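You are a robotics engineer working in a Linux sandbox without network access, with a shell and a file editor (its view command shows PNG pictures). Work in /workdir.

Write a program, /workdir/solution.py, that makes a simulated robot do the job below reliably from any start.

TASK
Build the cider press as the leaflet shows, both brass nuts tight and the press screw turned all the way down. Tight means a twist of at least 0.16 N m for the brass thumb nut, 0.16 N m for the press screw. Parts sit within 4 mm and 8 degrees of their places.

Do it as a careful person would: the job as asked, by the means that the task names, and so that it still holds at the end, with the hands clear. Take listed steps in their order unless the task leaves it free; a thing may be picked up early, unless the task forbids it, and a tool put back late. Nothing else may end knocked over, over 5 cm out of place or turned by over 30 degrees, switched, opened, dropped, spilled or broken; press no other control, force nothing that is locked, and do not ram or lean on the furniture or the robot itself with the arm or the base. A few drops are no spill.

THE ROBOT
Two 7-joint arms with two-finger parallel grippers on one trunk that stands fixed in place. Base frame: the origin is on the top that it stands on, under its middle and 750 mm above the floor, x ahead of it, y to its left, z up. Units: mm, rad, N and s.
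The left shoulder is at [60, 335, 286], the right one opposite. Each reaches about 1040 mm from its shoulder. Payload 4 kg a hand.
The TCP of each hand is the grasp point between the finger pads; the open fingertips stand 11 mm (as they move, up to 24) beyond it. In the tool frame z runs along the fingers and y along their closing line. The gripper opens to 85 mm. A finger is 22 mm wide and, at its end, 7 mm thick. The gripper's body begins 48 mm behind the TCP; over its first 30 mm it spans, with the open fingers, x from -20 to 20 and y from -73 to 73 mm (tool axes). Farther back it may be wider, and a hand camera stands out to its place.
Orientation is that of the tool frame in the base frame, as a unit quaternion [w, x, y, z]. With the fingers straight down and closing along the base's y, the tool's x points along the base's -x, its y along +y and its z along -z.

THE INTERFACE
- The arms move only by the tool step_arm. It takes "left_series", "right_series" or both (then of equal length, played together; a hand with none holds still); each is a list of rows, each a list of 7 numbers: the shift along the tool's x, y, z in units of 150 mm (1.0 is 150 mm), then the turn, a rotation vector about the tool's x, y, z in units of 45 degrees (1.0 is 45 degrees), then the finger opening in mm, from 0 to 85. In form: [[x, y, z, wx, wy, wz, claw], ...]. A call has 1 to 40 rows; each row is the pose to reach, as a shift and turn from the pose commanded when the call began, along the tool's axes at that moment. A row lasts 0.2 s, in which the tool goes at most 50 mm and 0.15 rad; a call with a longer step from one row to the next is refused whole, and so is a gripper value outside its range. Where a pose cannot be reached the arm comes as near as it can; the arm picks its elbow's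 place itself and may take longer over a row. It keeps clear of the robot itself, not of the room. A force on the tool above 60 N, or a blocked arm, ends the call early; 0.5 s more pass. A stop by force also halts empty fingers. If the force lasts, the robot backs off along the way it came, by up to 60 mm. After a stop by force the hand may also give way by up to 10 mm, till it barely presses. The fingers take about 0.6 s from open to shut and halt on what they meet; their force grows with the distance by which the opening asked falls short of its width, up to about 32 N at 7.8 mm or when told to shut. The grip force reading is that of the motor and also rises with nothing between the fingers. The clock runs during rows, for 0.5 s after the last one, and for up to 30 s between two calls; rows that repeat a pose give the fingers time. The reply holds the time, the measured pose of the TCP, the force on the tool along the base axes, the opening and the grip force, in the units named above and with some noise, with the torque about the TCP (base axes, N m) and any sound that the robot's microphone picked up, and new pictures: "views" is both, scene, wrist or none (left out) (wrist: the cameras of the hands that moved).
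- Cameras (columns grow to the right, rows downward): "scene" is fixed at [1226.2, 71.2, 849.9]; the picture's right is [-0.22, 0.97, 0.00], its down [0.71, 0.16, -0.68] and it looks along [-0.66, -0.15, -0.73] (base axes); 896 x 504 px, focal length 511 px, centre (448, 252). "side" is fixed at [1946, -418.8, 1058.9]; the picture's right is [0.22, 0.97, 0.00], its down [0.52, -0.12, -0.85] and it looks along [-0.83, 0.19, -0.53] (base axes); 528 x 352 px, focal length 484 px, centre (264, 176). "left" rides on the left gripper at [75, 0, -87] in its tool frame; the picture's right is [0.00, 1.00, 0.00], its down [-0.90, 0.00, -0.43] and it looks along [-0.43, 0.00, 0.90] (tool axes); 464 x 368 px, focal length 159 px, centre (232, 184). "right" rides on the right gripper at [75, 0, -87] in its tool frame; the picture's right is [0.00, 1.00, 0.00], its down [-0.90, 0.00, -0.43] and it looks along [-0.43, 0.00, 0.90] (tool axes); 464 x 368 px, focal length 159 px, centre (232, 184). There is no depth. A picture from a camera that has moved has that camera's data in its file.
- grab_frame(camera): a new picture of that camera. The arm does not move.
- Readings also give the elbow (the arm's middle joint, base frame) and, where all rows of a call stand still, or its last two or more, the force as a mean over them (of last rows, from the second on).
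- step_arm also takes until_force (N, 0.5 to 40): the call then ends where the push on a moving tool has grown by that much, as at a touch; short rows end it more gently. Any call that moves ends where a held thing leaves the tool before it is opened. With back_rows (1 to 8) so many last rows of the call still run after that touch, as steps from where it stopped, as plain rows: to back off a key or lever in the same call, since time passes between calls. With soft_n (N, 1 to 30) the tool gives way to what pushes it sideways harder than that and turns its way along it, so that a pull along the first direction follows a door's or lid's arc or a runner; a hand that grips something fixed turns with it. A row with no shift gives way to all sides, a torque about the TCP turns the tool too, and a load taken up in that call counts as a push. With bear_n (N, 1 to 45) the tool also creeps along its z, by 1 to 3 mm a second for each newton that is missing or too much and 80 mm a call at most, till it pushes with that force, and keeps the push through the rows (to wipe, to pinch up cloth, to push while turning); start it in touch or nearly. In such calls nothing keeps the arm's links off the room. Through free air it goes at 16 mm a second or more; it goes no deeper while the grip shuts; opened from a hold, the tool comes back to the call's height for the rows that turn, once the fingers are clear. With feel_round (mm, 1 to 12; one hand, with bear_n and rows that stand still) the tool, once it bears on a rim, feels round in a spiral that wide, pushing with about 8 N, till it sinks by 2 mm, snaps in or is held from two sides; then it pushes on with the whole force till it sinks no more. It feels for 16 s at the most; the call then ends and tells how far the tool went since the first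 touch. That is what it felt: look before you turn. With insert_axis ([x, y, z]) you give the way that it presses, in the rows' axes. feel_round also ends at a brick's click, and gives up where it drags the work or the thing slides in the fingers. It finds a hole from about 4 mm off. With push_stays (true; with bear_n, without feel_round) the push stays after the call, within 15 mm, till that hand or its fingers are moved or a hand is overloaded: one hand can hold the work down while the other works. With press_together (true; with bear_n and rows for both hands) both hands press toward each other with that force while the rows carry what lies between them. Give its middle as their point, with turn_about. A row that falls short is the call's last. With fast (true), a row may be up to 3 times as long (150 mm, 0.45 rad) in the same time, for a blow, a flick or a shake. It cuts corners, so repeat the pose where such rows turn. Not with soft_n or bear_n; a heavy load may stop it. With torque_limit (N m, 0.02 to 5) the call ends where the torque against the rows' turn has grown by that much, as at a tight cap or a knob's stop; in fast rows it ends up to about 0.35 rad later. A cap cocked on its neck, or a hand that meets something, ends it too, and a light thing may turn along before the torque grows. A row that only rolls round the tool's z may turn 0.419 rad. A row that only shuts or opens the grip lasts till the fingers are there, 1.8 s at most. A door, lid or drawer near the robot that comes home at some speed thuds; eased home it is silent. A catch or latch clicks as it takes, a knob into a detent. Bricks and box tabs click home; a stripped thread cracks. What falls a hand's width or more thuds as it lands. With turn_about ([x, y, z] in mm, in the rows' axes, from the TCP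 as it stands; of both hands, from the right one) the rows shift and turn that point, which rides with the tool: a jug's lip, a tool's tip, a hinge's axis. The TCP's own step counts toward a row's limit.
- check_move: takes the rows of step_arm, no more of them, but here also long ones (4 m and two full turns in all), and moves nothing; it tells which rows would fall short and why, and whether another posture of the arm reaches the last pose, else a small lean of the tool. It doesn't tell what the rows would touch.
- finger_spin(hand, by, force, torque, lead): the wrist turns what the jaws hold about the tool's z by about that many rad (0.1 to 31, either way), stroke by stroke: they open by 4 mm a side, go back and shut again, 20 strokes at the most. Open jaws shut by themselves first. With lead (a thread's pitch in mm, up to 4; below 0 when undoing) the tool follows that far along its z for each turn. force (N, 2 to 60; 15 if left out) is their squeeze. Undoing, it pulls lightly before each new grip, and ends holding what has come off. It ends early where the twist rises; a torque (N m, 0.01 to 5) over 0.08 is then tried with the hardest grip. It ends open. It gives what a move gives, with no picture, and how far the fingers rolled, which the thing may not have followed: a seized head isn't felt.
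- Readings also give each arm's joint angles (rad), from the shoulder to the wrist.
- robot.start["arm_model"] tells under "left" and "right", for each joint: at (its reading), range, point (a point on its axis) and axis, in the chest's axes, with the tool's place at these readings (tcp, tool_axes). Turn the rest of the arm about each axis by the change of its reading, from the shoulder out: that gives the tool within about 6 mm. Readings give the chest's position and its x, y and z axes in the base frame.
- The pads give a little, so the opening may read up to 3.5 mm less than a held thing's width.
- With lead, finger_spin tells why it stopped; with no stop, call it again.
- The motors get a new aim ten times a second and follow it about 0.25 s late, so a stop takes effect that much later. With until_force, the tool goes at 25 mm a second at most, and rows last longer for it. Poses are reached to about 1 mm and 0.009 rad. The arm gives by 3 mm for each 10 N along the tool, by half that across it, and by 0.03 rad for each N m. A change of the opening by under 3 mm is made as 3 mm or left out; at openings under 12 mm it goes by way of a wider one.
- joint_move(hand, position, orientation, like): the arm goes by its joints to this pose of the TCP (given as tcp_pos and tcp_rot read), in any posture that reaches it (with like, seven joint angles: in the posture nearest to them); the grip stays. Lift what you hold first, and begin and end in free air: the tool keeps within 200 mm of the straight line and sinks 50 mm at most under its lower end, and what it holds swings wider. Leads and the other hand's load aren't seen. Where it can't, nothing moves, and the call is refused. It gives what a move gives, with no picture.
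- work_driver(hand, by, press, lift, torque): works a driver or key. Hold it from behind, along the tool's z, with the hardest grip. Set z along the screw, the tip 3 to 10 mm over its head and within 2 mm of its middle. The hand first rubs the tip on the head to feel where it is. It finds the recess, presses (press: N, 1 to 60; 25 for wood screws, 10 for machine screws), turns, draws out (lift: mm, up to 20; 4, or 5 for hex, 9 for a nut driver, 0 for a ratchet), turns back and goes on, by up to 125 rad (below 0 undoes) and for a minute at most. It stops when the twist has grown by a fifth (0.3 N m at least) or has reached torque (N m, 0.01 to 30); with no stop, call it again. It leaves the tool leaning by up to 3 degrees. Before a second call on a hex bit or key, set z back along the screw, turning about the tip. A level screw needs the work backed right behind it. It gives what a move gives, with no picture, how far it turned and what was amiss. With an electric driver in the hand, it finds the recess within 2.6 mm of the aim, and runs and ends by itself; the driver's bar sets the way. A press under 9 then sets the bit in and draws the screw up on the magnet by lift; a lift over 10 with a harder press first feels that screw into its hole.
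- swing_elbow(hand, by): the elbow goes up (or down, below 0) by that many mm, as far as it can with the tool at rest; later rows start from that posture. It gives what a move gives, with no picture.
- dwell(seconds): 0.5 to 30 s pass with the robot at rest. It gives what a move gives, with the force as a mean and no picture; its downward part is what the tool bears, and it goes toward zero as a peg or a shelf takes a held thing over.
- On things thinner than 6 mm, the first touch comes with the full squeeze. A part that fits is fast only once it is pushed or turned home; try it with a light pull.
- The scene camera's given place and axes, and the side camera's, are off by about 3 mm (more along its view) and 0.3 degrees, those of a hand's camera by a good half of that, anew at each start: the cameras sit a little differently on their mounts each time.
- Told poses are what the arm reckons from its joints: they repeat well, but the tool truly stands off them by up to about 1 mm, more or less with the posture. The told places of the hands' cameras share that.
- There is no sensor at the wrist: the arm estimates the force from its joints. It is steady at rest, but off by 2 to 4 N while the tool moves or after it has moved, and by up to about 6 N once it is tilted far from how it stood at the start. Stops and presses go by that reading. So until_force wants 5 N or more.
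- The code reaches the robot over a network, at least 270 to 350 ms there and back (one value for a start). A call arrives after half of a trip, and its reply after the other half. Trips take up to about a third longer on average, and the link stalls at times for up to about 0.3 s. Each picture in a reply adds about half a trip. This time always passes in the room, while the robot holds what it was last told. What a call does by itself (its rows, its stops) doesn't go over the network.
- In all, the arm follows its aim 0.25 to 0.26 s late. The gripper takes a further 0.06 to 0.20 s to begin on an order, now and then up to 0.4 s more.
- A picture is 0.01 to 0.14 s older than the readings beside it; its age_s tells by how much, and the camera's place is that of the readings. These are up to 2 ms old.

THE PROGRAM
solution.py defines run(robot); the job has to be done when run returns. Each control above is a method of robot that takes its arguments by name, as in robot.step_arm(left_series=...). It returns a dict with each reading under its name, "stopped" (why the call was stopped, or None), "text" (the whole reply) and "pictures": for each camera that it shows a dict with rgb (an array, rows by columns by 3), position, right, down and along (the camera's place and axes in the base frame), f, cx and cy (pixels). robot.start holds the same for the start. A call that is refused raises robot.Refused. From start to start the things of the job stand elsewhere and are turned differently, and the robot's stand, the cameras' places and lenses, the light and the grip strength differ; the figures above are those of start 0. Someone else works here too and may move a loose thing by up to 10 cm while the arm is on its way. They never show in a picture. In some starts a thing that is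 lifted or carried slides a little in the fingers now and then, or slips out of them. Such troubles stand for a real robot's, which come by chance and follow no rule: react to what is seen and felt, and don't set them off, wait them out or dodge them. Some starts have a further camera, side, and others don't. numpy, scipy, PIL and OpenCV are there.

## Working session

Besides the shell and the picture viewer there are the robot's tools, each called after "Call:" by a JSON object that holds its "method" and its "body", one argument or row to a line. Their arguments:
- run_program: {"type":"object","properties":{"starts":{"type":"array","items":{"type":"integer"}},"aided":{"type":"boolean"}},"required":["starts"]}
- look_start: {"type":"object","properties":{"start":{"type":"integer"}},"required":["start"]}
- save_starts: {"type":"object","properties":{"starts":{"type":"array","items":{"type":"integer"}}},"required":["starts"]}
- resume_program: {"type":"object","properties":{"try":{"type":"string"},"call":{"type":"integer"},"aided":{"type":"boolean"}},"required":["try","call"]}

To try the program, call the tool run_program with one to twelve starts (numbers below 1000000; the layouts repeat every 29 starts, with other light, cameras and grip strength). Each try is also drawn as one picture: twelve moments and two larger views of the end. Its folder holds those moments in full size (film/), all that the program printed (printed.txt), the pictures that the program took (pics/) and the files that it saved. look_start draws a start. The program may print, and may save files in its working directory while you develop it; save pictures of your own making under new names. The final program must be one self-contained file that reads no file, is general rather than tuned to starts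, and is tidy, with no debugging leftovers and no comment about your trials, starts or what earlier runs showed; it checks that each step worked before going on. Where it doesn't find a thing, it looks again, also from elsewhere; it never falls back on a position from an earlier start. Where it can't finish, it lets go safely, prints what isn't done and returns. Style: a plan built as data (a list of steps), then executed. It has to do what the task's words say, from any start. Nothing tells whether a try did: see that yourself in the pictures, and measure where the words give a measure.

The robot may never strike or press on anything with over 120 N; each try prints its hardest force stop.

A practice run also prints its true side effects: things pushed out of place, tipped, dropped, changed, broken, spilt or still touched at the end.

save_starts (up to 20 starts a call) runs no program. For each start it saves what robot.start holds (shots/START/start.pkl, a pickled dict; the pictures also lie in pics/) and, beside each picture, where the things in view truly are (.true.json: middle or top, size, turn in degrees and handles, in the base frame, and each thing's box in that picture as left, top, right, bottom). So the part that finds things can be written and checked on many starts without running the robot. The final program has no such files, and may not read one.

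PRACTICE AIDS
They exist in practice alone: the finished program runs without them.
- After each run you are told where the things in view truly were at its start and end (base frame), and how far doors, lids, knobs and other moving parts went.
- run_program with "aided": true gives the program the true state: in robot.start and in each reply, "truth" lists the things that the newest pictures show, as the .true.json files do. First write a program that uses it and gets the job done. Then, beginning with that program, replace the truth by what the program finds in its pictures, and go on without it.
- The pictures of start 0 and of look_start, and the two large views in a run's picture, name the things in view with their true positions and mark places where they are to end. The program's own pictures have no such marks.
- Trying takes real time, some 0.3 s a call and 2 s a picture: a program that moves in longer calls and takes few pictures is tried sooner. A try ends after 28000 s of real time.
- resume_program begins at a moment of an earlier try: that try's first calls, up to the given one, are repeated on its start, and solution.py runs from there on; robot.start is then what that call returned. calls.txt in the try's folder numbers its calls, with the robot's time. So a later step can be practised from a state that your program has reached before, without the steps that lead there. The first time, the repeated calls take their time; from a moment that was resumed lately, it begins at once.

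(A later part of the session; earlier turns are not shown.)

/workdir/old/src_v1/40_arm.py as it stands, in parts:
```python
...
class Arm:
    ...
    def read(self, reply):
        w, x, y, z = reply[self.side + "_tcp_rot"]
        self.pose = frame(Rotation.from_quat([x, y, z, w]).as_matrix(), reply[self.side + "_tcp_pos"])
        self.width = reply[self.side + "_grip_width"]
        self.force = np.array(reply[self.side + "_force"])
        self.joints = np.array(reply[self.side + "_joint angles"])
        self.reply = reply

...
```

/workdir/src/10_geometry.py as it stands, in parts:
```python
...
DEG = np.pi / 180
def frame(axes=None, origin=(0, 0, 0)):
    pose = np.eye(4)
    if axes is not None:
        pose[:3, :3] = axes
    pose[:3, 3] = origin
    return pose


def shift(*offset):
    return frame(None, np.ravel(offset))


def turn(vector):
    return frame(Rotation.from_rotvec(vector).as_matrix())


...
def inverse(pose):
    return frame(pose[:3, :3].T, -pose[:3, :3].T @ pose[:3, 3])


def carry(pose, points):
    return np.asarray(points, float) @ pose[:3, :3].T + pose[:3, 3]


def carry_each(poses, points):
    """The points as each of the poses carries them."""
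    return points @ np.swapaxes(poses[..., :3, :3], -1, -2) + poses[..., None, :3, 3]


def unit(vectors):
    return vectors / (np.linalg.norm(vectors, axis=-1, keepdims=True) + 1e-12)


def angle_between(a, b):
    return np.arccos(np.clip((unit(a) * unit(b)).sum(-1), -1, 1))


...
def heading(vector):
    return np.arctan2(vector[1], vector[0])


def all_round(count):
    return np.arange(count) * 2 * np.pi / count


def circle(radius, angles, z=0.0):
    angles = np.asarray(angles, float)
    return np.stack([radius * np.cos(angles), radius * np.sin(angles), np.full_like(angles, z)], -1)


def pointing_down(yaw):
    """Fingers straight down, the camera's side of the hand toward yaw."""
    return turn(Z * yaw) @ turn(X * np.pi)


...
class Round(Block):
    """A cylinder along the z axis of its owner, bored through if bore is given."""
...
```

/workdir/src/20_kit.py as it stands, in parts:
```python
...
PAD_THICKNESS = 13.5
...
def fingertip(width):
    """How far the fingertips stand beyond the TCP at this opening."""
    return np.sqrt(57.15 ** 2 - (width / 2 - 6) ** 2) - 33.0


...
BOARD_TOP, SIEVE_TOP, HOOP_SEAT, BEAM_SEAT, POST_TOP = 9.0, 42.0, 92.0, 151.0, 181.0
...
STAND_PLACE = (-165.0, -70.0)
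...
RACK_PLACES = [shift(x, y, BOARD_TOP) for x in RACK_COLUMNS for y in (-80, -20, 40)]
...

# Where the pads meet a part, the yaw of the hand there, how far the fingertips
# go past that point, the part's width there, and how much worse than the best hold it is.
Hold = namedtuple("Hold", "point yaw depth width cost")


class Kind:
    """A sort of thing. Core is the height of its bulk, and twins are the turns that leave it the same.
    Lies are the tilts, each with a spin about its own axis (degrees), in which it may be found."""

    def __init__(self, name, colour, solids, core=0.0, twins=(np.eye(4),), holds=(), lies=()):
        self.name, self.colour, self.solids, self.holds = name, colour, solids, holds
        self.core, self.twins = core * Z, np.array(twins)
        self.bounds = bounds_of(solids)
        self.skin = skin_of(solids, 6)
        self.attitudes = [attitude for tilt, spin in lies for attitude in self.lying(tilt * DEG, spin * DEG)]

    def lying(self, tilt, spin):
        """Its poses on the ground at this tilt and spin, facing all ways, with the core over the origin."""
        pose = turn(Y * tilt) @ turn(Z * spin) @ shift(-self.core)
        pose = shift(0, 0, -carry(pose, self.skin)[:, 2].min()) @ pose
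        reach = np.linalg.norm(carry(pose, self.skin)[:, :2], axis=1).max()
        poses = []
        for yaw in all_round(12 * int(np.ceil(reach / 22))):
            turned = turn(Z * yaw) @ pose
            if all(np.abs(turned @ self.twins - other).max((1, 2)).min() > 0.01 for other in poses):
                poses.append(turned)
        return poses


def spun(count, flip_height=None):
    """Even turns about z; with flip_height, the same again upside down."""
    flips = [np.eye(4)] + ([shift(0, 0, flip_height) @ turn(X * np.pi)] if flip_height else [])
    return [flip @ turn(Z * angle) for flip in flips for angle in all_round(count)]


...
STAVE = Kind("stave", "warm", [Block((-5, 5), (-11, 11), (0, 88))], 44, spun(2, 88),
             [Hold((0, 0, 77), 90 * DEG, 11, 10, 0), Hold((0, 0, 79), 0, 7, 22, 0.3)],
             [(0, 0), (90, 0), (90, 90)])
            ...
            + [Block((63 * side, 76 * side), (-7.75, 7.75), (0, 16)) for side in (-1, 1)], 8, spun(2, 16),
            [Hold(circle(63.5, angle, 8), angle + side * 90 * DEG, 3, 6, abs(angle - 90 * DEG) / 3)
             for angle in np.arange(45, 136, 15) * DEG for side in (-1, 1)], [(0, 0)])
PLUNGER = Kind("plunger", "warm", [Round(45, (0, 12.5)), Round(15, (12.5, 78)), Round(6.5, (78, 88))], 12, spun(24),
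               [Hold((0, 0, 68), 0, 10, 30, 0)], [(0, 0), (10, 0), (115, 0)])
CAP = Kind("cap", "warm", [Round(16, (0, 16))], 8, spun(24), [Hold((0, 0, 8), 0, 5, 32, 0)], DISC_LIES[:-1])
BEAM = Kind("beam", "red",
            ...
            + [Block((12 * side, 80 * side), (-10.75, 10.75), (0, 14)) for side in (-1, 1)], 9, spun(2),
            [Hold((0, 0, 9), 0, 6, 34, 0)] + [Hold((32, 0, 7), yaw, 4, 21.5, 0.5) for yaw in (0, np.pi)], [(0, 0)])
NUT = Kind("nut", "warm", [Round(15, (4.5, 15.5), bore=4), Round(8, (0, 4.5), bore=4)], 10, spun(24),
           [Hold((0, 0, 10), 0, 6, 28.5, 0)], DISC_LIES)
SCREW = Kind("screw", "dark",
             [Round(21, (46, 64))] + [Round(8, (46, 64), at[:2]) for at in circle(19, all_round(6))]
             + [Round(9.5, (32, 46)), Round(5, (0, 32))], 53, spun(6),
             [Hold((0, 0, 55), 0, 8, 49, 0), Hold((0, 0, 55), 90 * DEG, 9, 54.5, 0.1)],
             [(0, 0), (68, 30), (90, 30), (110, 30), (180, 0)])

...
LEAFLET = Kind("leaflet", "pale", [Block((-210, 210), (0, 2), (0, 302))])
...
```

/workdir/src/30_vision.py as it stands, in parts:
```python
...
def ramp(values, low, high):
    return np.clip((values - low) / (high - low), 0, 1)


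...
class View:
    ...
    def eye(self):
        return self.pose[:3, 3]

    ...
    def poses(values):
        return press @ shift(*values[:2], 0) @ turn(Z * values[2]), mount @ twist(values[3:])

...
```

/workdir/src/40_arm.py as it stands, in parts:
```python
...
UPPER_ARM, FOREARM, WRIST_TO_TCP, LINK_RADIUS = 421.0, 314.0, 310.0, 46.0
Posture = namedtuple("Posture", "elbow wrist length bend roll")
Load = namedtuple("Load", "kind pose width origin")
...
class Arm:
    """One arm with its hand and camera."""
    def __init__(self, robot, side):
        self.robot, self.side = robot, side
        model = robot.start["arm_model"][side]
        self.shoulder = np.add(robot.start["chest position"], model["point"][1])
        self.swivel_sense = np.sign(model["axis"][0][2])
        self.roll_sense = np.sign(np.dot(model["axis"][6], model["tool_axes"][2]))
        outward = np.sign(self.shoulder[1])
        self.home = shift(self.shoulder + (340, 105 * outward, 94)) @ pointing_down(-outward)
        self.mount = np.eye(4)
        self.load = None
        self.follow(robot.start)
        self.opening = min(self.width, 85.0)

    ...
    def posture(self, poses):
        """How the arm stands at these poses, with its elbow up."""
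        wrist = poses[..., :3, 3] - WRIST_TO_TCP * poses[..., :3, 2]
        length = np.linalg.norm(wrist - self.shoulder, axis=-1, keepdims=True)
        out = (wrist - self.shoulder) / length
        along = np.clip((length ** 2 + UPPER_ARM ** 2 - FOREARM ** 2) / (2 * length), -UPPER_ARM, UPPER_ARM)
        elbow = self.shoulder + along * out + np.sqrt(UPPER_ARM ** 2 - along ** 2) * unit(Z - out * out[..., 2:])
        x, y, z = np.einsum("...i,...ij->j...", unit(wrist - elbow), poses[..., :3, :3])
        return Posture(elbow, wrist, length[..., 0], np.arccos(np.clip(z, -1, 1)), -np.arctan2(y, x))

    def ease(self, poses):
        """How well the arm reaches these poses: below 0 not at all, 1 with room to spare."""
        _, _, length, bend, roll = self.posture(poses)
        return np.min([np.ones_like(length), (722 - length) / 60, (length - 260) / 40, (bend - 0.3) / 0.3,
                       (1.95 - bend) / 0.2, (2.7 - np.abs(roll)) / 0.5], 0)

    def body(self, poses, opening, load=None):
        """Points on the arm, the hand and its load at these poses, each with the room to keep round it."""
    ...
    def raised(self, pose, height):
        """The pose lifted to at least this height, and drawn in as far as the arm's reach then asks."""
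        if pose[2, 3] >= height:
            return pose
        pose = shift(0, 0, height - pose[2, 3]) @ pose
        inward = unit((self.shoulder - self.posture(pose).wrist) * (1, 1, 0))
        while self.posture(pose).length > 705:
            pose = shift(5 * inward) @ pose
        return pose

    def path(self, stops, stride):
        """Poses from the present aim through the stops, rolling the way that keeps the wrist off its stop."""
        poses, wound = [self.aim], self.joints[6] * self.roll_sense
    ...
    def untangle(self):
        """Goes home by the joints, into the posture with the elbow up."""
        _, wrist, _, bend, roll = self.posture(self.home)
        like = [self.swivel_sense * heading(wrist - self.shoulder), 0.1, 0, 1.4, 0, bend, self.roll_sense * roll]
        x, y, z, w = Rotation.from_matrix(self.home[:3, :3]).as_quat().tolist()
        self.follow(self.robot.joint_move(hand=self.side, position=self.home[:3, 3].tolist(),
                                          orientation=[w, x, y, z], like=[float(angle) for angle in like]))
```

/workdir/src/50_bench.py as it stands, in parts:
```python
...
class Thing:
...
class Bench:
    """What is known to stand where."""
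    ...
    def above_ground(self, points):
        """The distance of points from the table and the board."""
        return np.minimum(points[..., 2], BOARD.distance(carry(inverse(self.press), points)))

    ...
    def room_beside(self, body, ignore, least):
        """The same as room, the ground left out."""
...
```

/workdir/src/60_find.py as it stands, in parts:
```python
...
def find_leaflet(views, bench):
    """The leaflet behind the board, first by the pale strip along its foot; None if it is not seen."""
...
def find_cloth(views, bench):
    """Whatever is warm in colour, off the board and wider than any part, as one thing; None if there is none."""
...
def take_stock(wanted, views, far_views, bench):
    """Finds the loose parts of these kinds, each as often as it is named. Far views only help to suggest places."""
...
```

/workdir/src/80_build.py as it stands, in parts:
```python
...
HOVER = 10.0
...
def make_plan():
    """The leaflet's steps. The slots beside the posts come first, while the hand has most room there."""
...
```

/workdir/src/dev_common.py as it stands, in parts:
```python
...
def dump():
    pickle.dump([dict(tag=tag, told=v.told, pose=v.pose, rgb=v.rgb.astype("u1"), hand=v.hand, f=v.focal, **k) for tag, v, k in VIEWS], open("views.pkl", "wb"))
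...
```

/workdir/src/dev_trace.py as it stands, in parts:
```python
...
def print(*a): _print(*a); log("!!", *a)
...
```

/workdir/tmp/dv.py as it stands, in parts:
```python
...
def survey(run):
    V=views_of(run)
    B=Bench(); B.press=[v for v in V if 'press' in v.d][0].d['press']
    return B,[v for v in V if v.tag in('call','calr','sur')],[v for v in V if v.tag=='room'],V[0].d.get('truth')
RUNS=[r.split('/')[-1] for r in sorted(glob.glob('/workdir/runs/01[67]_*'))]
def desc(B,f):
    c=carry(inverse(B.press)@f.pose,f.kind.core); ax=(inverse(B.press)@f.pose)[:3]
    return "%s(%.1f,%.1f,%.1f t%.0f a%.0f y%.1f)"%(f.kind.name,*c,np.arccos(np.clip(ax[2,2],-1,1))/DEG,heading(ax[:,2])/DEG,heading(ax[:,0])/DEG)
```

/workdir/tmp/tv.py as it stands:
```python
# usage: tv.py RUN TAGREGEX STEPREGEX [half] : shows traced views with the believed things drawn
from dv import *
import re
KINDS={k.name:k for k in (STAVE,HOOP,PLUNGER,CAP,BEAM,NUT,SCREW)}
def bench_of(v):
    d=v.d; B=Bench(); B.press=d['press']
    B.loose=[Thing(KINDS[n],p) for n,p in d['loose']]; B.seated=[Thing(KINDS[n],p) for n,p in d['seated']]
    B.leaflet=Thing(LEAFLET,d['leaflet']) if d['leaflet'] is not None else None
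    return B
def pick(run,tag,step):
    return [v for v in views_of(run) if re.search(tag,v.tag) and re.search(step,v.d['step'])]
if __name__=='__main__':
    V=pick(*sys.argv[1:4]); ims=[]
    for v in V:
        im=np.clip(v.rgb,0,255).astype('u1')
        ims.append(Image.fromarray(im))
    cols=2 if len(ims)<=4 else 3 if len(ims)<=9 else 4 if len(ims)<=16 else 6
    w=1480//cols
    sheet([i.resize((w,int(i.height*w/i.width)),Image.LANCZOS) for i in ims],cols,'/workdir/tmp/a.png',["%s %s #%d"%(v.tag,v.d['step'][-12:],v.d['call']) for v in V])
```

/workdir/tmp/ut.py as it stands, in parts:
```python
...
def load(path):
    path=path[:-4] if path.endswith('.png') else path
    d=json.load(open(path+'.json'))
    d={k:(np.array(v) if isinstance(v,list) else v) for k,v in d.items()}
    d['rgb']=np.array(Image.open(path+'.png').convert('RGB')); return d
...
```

View /workdir/tmp/a.png

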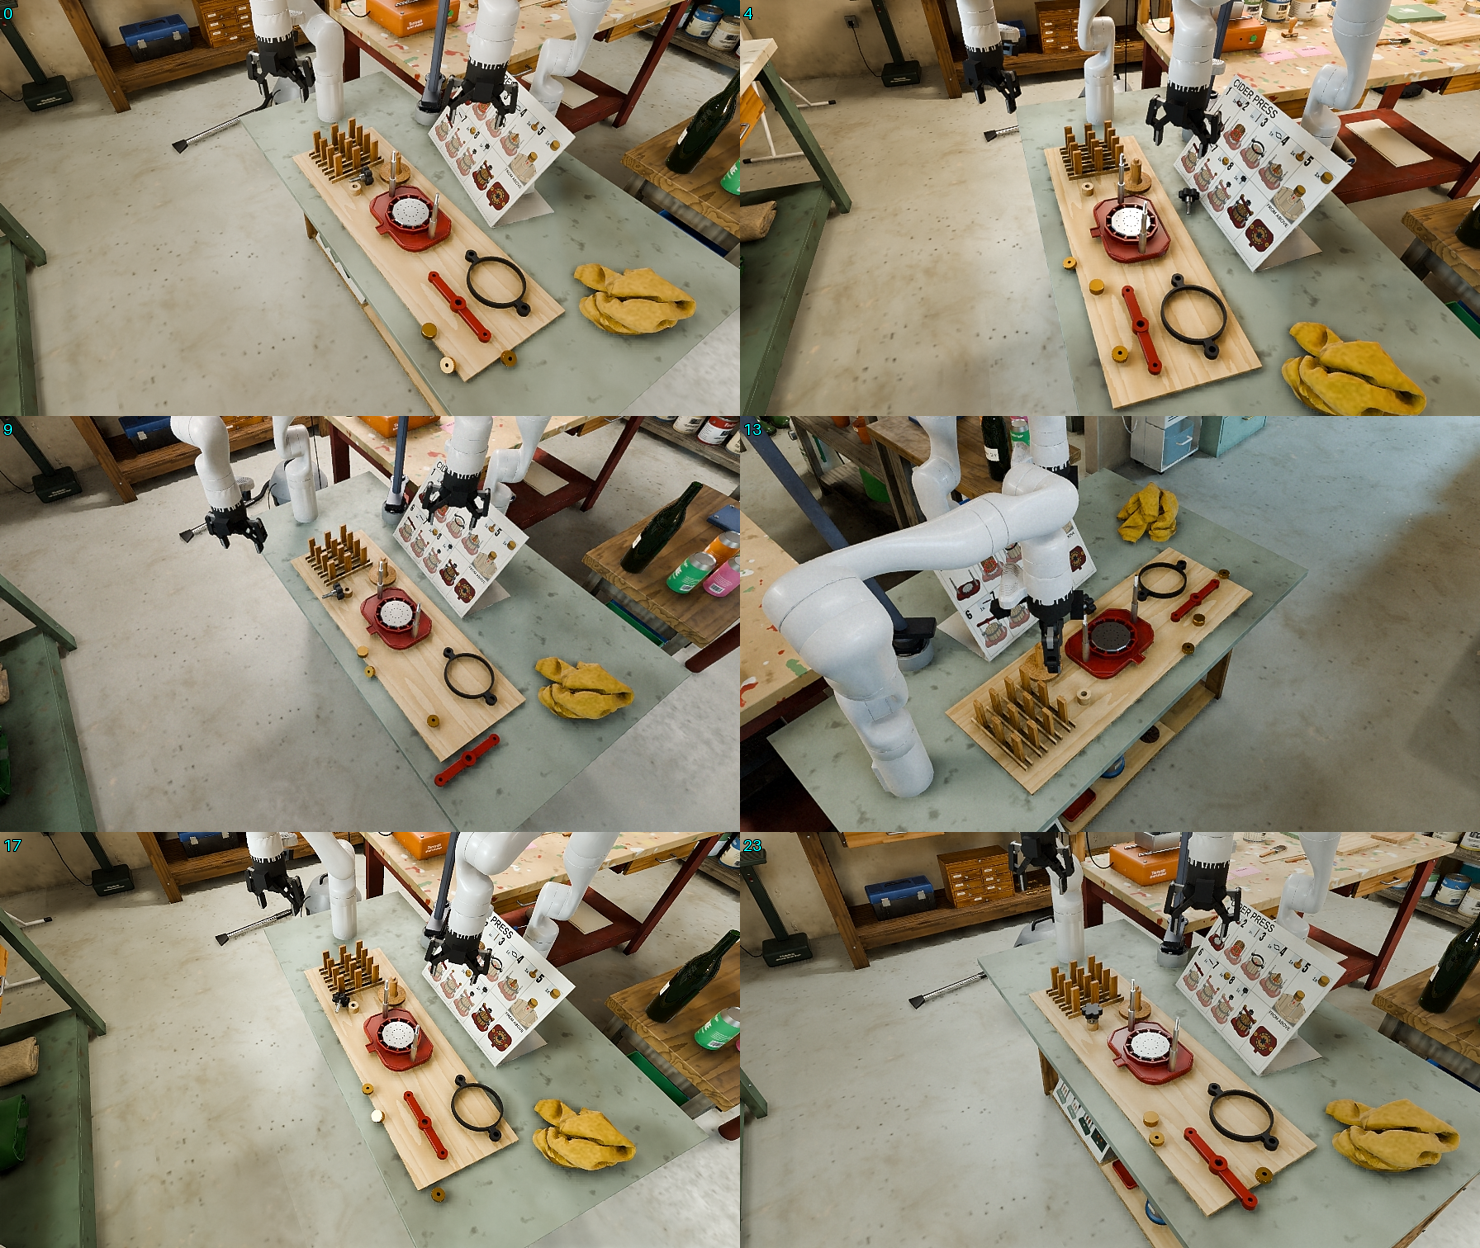

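```bash
cd /workdir && python - <<'E'
p='src/40_arm.py'; s=open(p).read()
s=s.replace('"elbow wrist length bend roll"','"elbow wrist length lean bend roll"')
s=s.replace("shift(self.shoulder + (340, 105 * outward, 94))","shift(self.shoulder + (450, 150 * outward, 54))")
s=s.replace('''        """How the arm stands at these poses, with its elbow up."""''','''        """How the arm stands at these poses with its elbow up: the wrist's distance from the shoulder,
        how far the upper arm leans out, and the bend and the roll of the wrist."""''')
s=s.replace('''        x, y, z = np.einsum("...i,...ij->j...", unit(wrist - elbow), poses[..., :3, :3])
        return Posture(elbow, wrist, length[..., 0], np.arccos(np.clip(z, -1, 1)), -np.arctan2(y, x))
''','''        lean = angle_between(out, Z) - np.arccos(along[..., 0] / UPPER_ARM)
        x, y, z = np.einsum("...i,...ij->j...", unit(wrist - elbow), poses[..., :3, :3])
        return Posture(elbow, wrist, length[..., 0], lean, np.arccos(np.clip(z, -1, 1)), -np.arctan2(y, x))
''')
s=s.replace('''        _, _, length, bend, roll = self.posture(poses)
        return np.min([np.ones_like(length), (722 - length) / 60, (length - 260) / 40, (bend - 0.3) / 0.3,
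                       (1.95 - bend) / 0.2, (2.7 - np.abs(roll)) / 0.5], 0)
''','''        _, _, length, lean, bend, roll = self.posture(poses)
        return np.min([np.ones_like(length), (722 - length) / 60, (length - 260) / 40, (lean - 0.12) / 0.35,
                       (bend - 0.3) / 0.3, (1.95 - bend) / 0.2, (2.7 - np.abs(roll)) / 0.5], 0)
''')
s=s.replace('''and drawn in as far as the arm's reach then asks."""''','''and moved in or out as far as the arm's reach then asks."""''')
s=s.replace('''            pose = shift(5 * inward) @ pose
        return pose
''','''            pose = shift(5 * inward) @ pose
        while self.posture(pose).lean < 0.12 and self.posture(pose).length < 700:
            pose = shift(-5 * inward) @ pose
        return pose
''')
s=s.replace('''        _, wrist, _, bend, roll = self.posture(self.home)
        like = [self.swivel_sense * heading(wrist - self.shoulder), 0.1, 0, 1.4, 0, bend, self.roll_sense * roll]''','''        _, wrist, _, lean, bend, roll = self.posture(self.home)
        like = [self.swivel_sense * heading(wrist - self.shoulder), lean, 0, 1.3, 0, bend, self.roll_sense * roll]''')
open(p,'w').write(s)
E
cat > tmp/t_stock.py <<'E'
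from dv import *
plan=make_plan()
for run in RUNS[int(sys.argv[1]):int(sys.argv[2])]:
    B,vs,room,T=survey(run); t=time.time()
    B.leaflet=find_leaflet(vs+room,B); B.cloth=find_cloth(vs+room,B)
    take_stock([s.kind for s in plan if isinstance(s,Place)],vs,room,B)
    pickle.dump(dict(press=B.press,leaflet=B.leaflet.pose,cloth=[s.foot for s in B.cloth.kind.solids] if B.cloth else None,loose=[(t.kind.name,t.pose) for t in B.loose]),open(f'stock_{run}.pkl','wb'))
    print(run,[desc(B,t) for t in B.loose if t.kind is not STAVE])
E
cd tmp && (OMP_NUM_THREADS=1 python t_stock.py 0 6 > s1.txt & OMP_NUM_THREADS=1 python t_stock.py 6 11 > s2.txt; wait; cat s1.txt s2.txt)
```

```text
016_start10 ['hoop(265.2,52.7,17.0 t0 a-160 y0.2)', 'beam(265.0,-61.4,18.0 t0 a-111 y-180.0)', 'plunger(-165.9,65.0,21.0 t0 a-40 y20.0)', 'screw(-59.7,-148.8,33.4 t92 a118 y-149.5)', 'nut(428.0,-131.2,10.0 t0 a-40 y-149.9)', 'cap(292.6,-134.6,17.0 t0 a55 y-150.1)', 'nut(117.7,-163.6,15.3 t58 a-95 y-90.1)']
017_start29 ['hoop(266.4,52.8,17.0 t0 a140 y-179.9)', 'beam(266.0,-60.9,18.0 t0 a-129 y0.2)', 'plunger(-165.2,64.8,21.0 t0 a-28 y0.0)', 'screw(-181.9,-22.0,34.1 t91 a83 y173.8)', 'cap(282.6,-153.2,17.0 t0 a46 y-120.0)', 'nut(412.7,-51.3,12.0 t28 a-7 y-0.1)', 'cap(357.4,-158.0,13.5 t34 a-93 y-89.9)']
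017_start33 ['hoop(265.6,53.0,17.0 t0 a-116 y0.2)', 'beam(265.9,-60.9,18.0 t0 a-53 y0.1)', 'plunger(-165.4,65.2,21.0 t0 a-62 y160.0)', 'screw(-64.3,181.7,25.6 t68 a157 y-147.9)', 'nut(66.7,-165.1,11.5 t14 a-87 y-90.0)', 'cap(148.8,-122.3,17.0 t0 a-22 y89.8)', 'nut(312.9,-116.9,19.0 t0 a4 y30.0)']
017_start35 ['hoop(290.6,50.1,17.0 t0 a135 y10.4)', 'beam(265.1,-62.0,18.0 t0 a-150 y-0.3)', 'screw(-147.4,-33.3,32.9 t91 a-1 y90.4)', 'nut(367.2,-131.7,19.0 t0 a-65 y-89.9)', 'cap(137.8,-145.5,17.0 t0 a-65 y29.8)', 'nut(264.4,-166.0,11.4 t16 a-91 y-90.0)']
017_start38 ['hoop(264.9,52.0,17.0 t0 a177 y-180.0)', 'beam(429.5,-98.3,9.0 t0 a124 y90.0)', 'plunger(-165.8,65.0,21.0 t0 a-86 y0.0)', 'screw(-172.4,-98.7,33.9 t89 a83 y171.8)', 'nut(312.0,-111.1,19.0 t0 a-34 y-89.9)', 'cap(44.0,-147.9,17.0 t0 a-46 y150.1)', 'nut(105.5,-164.3,14.1 t52 a-87 y-89.7)']
017_start41 ['hoop(286.4,66.9,17.0 t0 a-37 y-179.1)', 'beam(263.8,-58.9,18.0 t0 a2 y-179.8)', 'plunger(-165.6,65.3,21.0 t0 a57 y20.0)', 'screw(-154.2,-32.6,32.8 t91 a15 y106.1)', 'nut(328.8,-116.7,19.0 t0 a-12 y-179.9)', 'cap(46.0,-144.4,17.0 t0 a-153 y-150.0)', 'nut(274.1,-140.0,19.0 t0 a-107 y-180.0)']
017_start42 ['hoop(265.8,52.8,17.0 t0 a175 y-0.0)', 'beam(265.1,-61.3,18.0 t0 a28 y0.0)', 'plunger(-165.1,65.4,21.0 t0 a-72 y10.0)', 'screw(42.8,124.5,34.4 t89 a-7 y82.2)', 'cap(209.4,-112.4,17.0 t0 a161 y-59.8)', 'nut(111.8,-153.2,19.0 t0 a80 y-0.0)', 'nut(398.3,-58.6,19.0 t0 a-27 y150.0)']
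017_start46 ['hoop(281.7,85.6,17.0 t0 a-107 y-2.9)', 'beam(264.2,-62.2,18.0 t0 a-137 y179.8)', 'plunger(-165.4,65.4,21.0 t0 a-69 y20.0)', 'screw(-200.5,-98.3,33.4 t89 a142 y-129.6)', 'cap(195.9,-160.2,14.5 t32 a-91 y-90.0)', 'nut(426.4,-120.2,10.0 t0 a-84 y-149.9)', 'nut(114.9,-151.9,19.0 t0 a-56 y-90.0)']
017_start48 ['hoop(319.4,58.3,17.0 t0 a-144 y166.7)', 'beam(265.2,-60.9,18.0 t0 a-13 y0.1)', 'plunger(-165.6,65.4,21.0 t0 a-72 y0.0)', 'screw(-99.4,-141.5,33.6 t92 a75 y169.1)', 'cap(63.2,-162.8,14.0 t28 a-90 y-90.0)', 'nut(422.6,-133.1,10.0 t0 a-41 y-150.0)', 'nut(141.9,-11.7,19.0 t0 a59 y-30.0)']
017_start52 ['hoop(264.0,52.7,17.0 t0 a-8 y0.2)', 'beam(334.4,-74.3,18.0 t0 a-6 y-1.0)', 'screw(-164.6,-70.2,62.0 t0 a-37 y60.2)', 'cap(175.3,-119.5,17.0 t0 a-49 y-59.9)', 'nut(225.6,-140.6,19.0 t0 a-21 y59.9)', 'nut(396.6,-16.2,19.0 t0 a19 y60.0)']
017_start55 ['hoop(347.2,80.6,17.0 t0 a-150 y177.6)', 'beam(329.1,-24.2,18.0 t0 a-158 y2.1)', 'plunger(-165.4,65.3,21.0 t0 a-39 y0.0)', 'screw(-183.6,-41.3,34.7 t90 a-75 y15.4)', 'nut(229.2,-166.0,12.6 t13 a-79 y-60.1)', 'nut(355.1,-135.3,19.0 t0 a-88 y-120.0)', 'cap(166.0,-8.2,17.0 t0 a-152 y-0.0)']
```

```bash
cd /workdir && python - <<'E'
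p='src/20_kit.py'; s=open(p).read()
s=s.replace('''# Where the pads meet a part, the yaw of the hand there, how far the fingertips
# go past that point, the part's width there, and how much worse than the best hold it is.
Hold = namedtuple("Hold", "point yaw depth width cost")
''','''# The pads meet a part on a line along its z: that line's middle and half length, the yaw of the hand,
# how far the fingertips go past the middle, the part's width there, and how much worse than the best hold it is.
Hold = namedtuple("Hold", "point span yaw depth width cost")
''')
s=s.replace("[Hold((0, 0, 77), 90 * DEG, 11, 10, 0), Hold((0, 0, 79), 0, 7, 22, 0.3)]","[Hold((0, 0, 78), 9, 90 * DEG, 12, 10, 0), Hold((0, 0, 79), 8, 0, 9, 22, 0.3)]")
s=s.replace("[Hold(circle(63.5, angle, 8), angle + side * 90 * DEG, 3, 6, abs(angle - 90 * DEG) / 3)","[Hold(circle(63.5, angle, 8), 7, angle + side * 90 * DEG, 5, 6, abs(angle - 90 * DEG) / 3)")
s=s.replace("[Hold((0, 0, 68), 0, 10, 30, 0)]","[Hold((0, 0, 68), 9, 0, 11, 30, 0)]")
s=s.replace("[Hold((0, 0, 8), 0, 5, 32, 0)]","[Hold((0, 0, 8), 7, 0, 5.5, 32, 0)]")
s=s.replace("[Hold((0, 0, 9), 0, 6, 34, 0)] + [Hold((32, 0, 7), yaw, 4, 21.5, 0.5) for yaw in (0, np.pi)]","[Hold((0, 0, 9), 8, 0, 6.5, 34, 0)] + [Hold((32, 0, 7), 6, yaw, 4.5, 21.5, 0.5) for yaw in (0, np.pi)]")
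s=s.replace("[Hold((0, 0, 10), 0, 6, 28.5, 0)]","[Hold((0, 0, 10), 5, 0, 6.5, 28.5, 0)]")
s=s.replace("[Hold((0, 0, 55), 0, 8, 49, 0), Hold((0, 0, 55), 90 * DEG, 9, 54.5, 0.1)]","[Hold((0, 0, 55), 8, 0, 9, 49, 0), Hold((0, 0, 55), 8, 90 * DEG, 9, 54.5, 0.1)]")
open(p,'w').write(s)
E
cat > src/65_grasp.py <<'E'


# ---------------------------------------------------------------- choosing a grasp

APPROACH, LET_GO_BY, AMPLE_ROOM = 45.0, 8.0, 3.5
GRASP_TILTS = np.array([0, 10, 20, 30, 40, 50, 60, 75, 90]) * DEG
Transfer = namedtuple("Transfer", "arm grasp width opening goal")


@functools.lru_cache
def grasps_of(kind, most_tilt):
    """Poses of the hand in the part's frame, the part's width there, and their costs."""
    tilts = np.union1d(GRASP_TILTS, -GRASP_TILTS)
    grasps = []
    for hold, tilt in itertools.product(kind.holds, tilts[np.abs(tilts) <= most_tilt]):
        line = np.add(hold.point, np.linspace(-hold.span, hold.span, 9)[:, None] * Z)
        for share, aside in itertools.product((1, 0.7, 0.4), (0, 3, -3, 6, -6) if tilt else (0,)):
            tips = shift(hold.point) @ pointing_down(hold.yaw) @ turn(Y * tilt) @ shift(aside, 0, share * hold.depth)
            across, _, beyond = carry(inverse(tips), line).T
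            covered = ramp(np.minimum(11 - np.abs(across), -beyond), -1, 4).mean()
            if covered > 0.5:
                cost = hold.cost + 1.2 * (1 - covered) + 0.03 * abs(aside) + 0.5 * np.sqrt(abs(tilt))
                grasps += [(twin @ tips @ shift(0, 0, -fingertip(hold.width)), hold.width, cost) for twin in kind.twins]
    return tuple(map(np.array, zip(*grasps)))


def plan_transfer(thing, goals, bench, arms, most_tilt=np.pi, rise=APPROACH):
    """The best arm (the first is favoured), grasp and goal to take the thing to one of the goals, coming
    down on it from this far up; None if there is no way."""
    grasps, widths, costs = grasps_of(thing.kind, most_tilt)
    corners = np.stack([np.stack([x + 0 * widths, y * (widths / 2 + PAD_THICKNESS), fingertip(widths)], -1)
                        for x, y in itertools.product((-11, 11), (-1, 1))], 1)
    usable = bench.above_ground(carry_each(thing.pose @ grasps, corners)).min(-1) > 0.8
    grasps, widths, costs, corners = grasps[usable], widths[usable], costs[usable], corners[usable]
    picks, places = thing.pose @ grasps, goals @ grasps[:, None]
    afloat = bench.above_ground(carry_each(places, corners[:, None])).min(-1) > 0.8
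    ease = np.array([np.minimum(arm.ease(picks)[:, None], arm.ease(places)) for arm in arms])
    hopes = np.where(afloat & (ease > 0), np.sqrt(np.maximum(ease, 0)) - costs[:, None], -np.inf)
    hopes[1:] -= 0.1

    @functools.cache
    def room_to_pick(a, g):
        """The room that the hand has on its way in, and the opening that gives it most."""
        way = [picks[g] @ shift(0, 0, -back) for back in (0, 14, 28, APPROACH)]
        shut = bench.room(arms[a].body(way[:1], widths[g]), thing, AMPLE_ROOM)
        return max((shut if shut < 0 else bench.room(arms[a].body(way, opening), enough=shut), opening)
                   for opening in widths[g] + (9, 14))

    @functools.cache
    def room_to_place(a, width, rounded_pose):
        pose = np.reshape(rounded_pose, (4, 4))
        room = bench.room(arms[a].body([pose, pose @ shift(0, 0, -20)], width + LET_GO_BY), thing, AMPLE_ROOM)
        way = [shift(0, 0, height) @ pose for height in np.arange(0, rise, 20)]
        return room if room < 0 else bench.room(arms[a].body(way, width), thing, room)

    def merit(hope, room):
        return hope + np.sqrt(room / AMPLE_ROOM) - 1 if room > 0.8 else -np.inf

    best, best_merit = None, -np.inf
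    for a, g, k in zip(*np.unravel_index(np.argsort(-hopes, None), hopes.shape)):
        if hopes[a, g, k] <= best_merit + 0.05:
            break
        room, opening = room_to_pick(a, g)
        if merit(hopes[a, g, k], room) > best_merit:
            room = min(room, room_to_place(a, widths[g], tuple(places[g, k].round(3).ravel())))
            if merit(hopes[a, g, k], room) > best_merit:
                best, best_merit = Transfer(arms[a], grasps[g], widths[g], opening, goals[k]), merit(hopes[a, g, k], room)
    return best


def resting_places(thing, bench, arms):
    """Sets of places from which the thing is easier to take: first standing upright, then lying as it does now."""
    kind = thing.kind

    def freest(poses, above=-1.0):
        skin = kind.skin[kind.skin[:, 2] > above]
        merits = np.array([min(bench.room_beside(np.insert(carry(pose, skin), 3, 0, 1), thing, 60.0) / 60,
                               max(arm.ease(shift(pose[:3, 3]) @ pointing_down(yaw)) for arm in arms for yaw in all_round(4)))
                           for pose in poses])
        return [poses[k] for k in np.argsort(-merits, kind="stable")[:4] if merits[k] > 0.1]

    spots = [bench.press @ shift(x, y, BOARD_TOP) for x in range(-330, 331, 30) for y in range(-85, 66, 25)]
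    if kind is SCREW:
        upright = [bench.press @ shift(*STAND_PLACE, BOARD_TOP)]
    else:
        upright = freest([bench.press @ place for place in RACK_PLACES], 30) if kind is STAVE else freest(spots)
    yield [pose @ turned for pose in upright for turned in kind.fits]
    lying = turn(-Z * heading(thing.pose[:3, 2])) @ frame(thing.pose[:3, :3]) @ shift(-kind.core)
    lying = shift(0, 0, -carry(lying, kind.skin)[:, 2].min()) @ lying
    yield freest([shift(spot[:3, 3]) @ turn(Z * heading(arm.shoulder - spot[:3, 3])) @ lying for spot in spots for arm in arms])
E
python - <<'E'
p='/workdir/src/20_kit.py'; s=open(p).read()
s=s.replace('''    """A sort of thing. Core is the height of its bulk, and twins are the turns that leave it the same.
    Lies are the tilts, each with a spin about its own axis (degrees), in which it may be found."""

    def __init__(self, name, colour, solids, core=0.0, twins=(np.eye(4),), holds=(), lies=()):
        self.name, self.colour, self.solids, self.holds = name, colour, solids, holds
        self.core, self.twins = core * Z, np.array(twins)
''','''    """A sort of thing. Core is the height of its bulk. Twins are the turns that leave it the same, fits those in
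    which its seat takes it. Lies are the tilts, each with a spin about its own axis (degrees), that it may rest in."""

    def __init__(self, name, colour, solids, core=0.0, twins=(np.eye(4),), holds=(), lies=(), fits=None):
        self.name, self.colour, self.solids, self.holds = name, colour, solids, holds
        self.core, self.twins, self.fits = core * Z, np.array(twins), np.array(fits or twins)
''')
s=s.replace("[(0, 0), (68, 30), (90, 30), (110, 30), (180, 0)])","[(0, 0), (68, 30), (90, 30), (110, 30), (180, 0)], spun(24))")
open(p,'w').write(s)
E
cat > tmp/t_plan.py <<'E'
from tv import *
class Rob: pass
r=Rob(); r.start=pickle.load(open('/workdir/shots/0/start.pkl','rb'))
arms=[Arm(r,'right'),Arm(r,'left')]
plan=make_plan()
def stock(run):
    d=pickle.load(open(f'/workdir/tmp/stock_{run}.pkl','rb')); B=Bench(); B.press=d['press']; B.leaflet=Thing(LEAFLET,d['leaflet'])
    if d['cloth']: B.cloth=Thing(Kind("cloth", None, [Round(72, (0, 55), at[:2]) for at in d['cloth']]), np.eye(4))
    B.loose=[Thing(KINDS[n],p) for n,p in d['loose']]; return B
for run in RUNS[int(sys.argv[1]):int(sys.argv[2])]:
    B=stock(run); print(run)
    for step in plan:
        if not isinstance(step,Place): continue
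        th=[x for x in B.loose if x.kind is step.kind]
        if not th: print('  missing',step.title); continue
        th=th[0]
        for rep in range(3):
            if not re.search(sys.argv[3],step.title): break
            t=time.time()
            goals=shift(0,0,step.let_go)@B.press@step.seat@step.kind.fits
            tr=plan_transfer(th,goals,B,arms,step.most_tilt,step.mouth-step.let_go+HOVER); final=bool(tr)
            if not tr: tr=next(filter(None,(plan_transfer(th,np.array(g),B,arms) for g in resting_places(th,B,arms) if g)),None)
            if not tr: print('  NONE',desc(B,th),'%.1fs'%(time.time()-t)); break
            pk,pl=th.pose@tr.grasp,tr.goal@tr.grasp
            print('  ',desc(B,th),tr.arm.side[0],tr.width,tr.opening-tr.width,carry(tr.grasp,(0,0,fingertip(tr.width))).round(1),"lean %.0f/%.0f"%(angle_between(pk[:3,2],-Z)/DEG,angle_between(pl[:3,2],-Z)/DEG),"ease %.2f/%.2f"%(tr.arm.ease(pk),tr.arm.ease(pl)),'' if final else '-> rest','%.1fs'%(time.time()-t))
            arms.sort(key=lambda a:a is not tr.arm)
            th.pose=tr.goal
            if final: break
        B.loose.remove(th); th.pose=B.press@step.seat; B.seated.append(th)
E
cd tmp && export OMP_NUM_THREADS=1 && (python t_plan.py 0 6 'screw|beam' > s1.txt 2>&1 & python t_plan.py 6 11 'screw|beam' > s2.txt 2>&1; wait; cat s1.txt s2.txt)
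```

```text
016_start10
   beam(265.0,-61.4,18.0 t0 a-111 y-180.0) l 34.0 14.0 [0.  0.  2.5] lean 0/0 ease 0.66/1.00  0.1s
   screw(-59.7,-148.8,33.4 t92 a118 y-149.5) l 54.5 14.0 [ 5.3 -3.  53.4] lean 17/75 ease 1.00/1.00  0.8s
017_start29
   beam(266.0,-60.9,18.0 t0 a-129 y0.2) l 34.0 14.0 [ 0.  -0.   2.5] lean 0/0 ease 0.67/1.00  0.1s
  missing put nut 2 on its post
   screw(-181.9,-22.0,34.1 t91 a83 y173.8) l 54.5 14.0 [ 3.1 -1.8 58. ] lean 1/90 ease 1.00/1.00  2.1s
017_start33
   beam(265.9,-60.9,18.0 t0 a-53 y0.1) l 34.0 14.0 [ 0.  -0.   2.5] lean 0/0 ease 0.67/1.00  0.1s
   screw(-64.3,181.7,25.6 t68 a157 y-147.9) l 49.0 14.0 [ 1.6 -2.7 53.2] lean 30/60 ease 1.00/1.00  0.9s
017_start35
  missing put the plunger in
   beam(265.1,-62.0,18.0 t0 a-150 y-0.3) l 34.0 14.0 [ 0.  -0.   2.5] lean 0/0 ease 0.68/1.00  0.1s
  NONE screw(-147.4,-33.3,32.9 t91 a-1 y90.4) 5.8s
017_start38
   beam(429.5,-98.3,9.0 t0 a124 y90.0) l 21.5 9.0 [25.4  0.   8.4] lean 40/40 ease 1.00/1.00  0.7s
   screw(-172.4,-98.7,33.9 t89 a83 y171.8) r 54.5 14.0 [ 6.7 -3.9 50.5] lean 29/60 ease 1.00/1.00  0.4s
017_start41
   beam(263.8,-58.9,18.0 t0 a2 y-179.8) l 34.0 14.0 [ 0.  -0.   2.5] lean 0/0 ease 0.94/1.00  0.1s
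   screw(-154.2,-32.6,32.8 t91 a15 y106.1) r 49.0 9.0 [ 1.8 -3.1 55. ] lean 29/90 ease 0.65/0.88  1.7s
017_start42
   beam(265.1,-61.3,18.0 t0 a28 y0.0) l 34.0 14.0 [0.  0.  2.5] lean 0/0 ease 0.67/1.00  0.1s
   screw(42.8,124.5,34.4 t89 a-7 y82.2) l 49.0 14.0 [ 3.4 -6.  49.2] lean 47/50 ease 1.00/0.99  0.2s
017_start46
   beam(264.2,-62.2,18.0 t0 a-137 y179.8) l 34.0 14.0 [0.  0.  2.5] lean 0/0 ease 0.67/1.00  0.1s
   screw(-200.5,-98.3,33.4 t89 a142 y-129.6) r 49.0 9.0 [ 1.8 -3.1 55. ] lean 30/90 ease 1.00/0.55  1.8s
017_start48
   beam(265.2,-60.9,18.0 t0 a-13 y0.1) l 34.0 14.0 [ 0.  -0.   2.5] lean 0/0 ease 0.66/1.00  0.1s
   screw(-99.4,-141.5,33.6 t92 a75 y169.1) l 54.5 14.0 [ 5.3 -3.  53.4] lean 17/75 ease 1.00/1.00  0.3s
017_start52
  missing put the plunger in
   beam(334.4,-74.3,18.0 t0 a-6 y-1.0) l 34.0 14.0 [ 0.9 -0.   6.6] lean 20/20 ease 0.86/1.00  0.5s
   screw(-164.6,-70.2,62.0 t0 a-37 y60.2) l 49.0 14.0 [ 0.  0. 46.] lean 0/0 ease 1.00/1.00  0.1s
017_start55
   beam(329.1,-24.2,18.0 t0 a-158 y2.1) l 34.0 14.0 [ 0.  -0.   2.5] lean 0/0 ease 0.61/1.00  0.1s
   screw(-183.6,-41.3,34.7 t90 a-75 y15.4) r 54.5 14.0 [ 3.1 -1.8 55. ] lean 1/90 ease 0.58/0.56  2.3s
```

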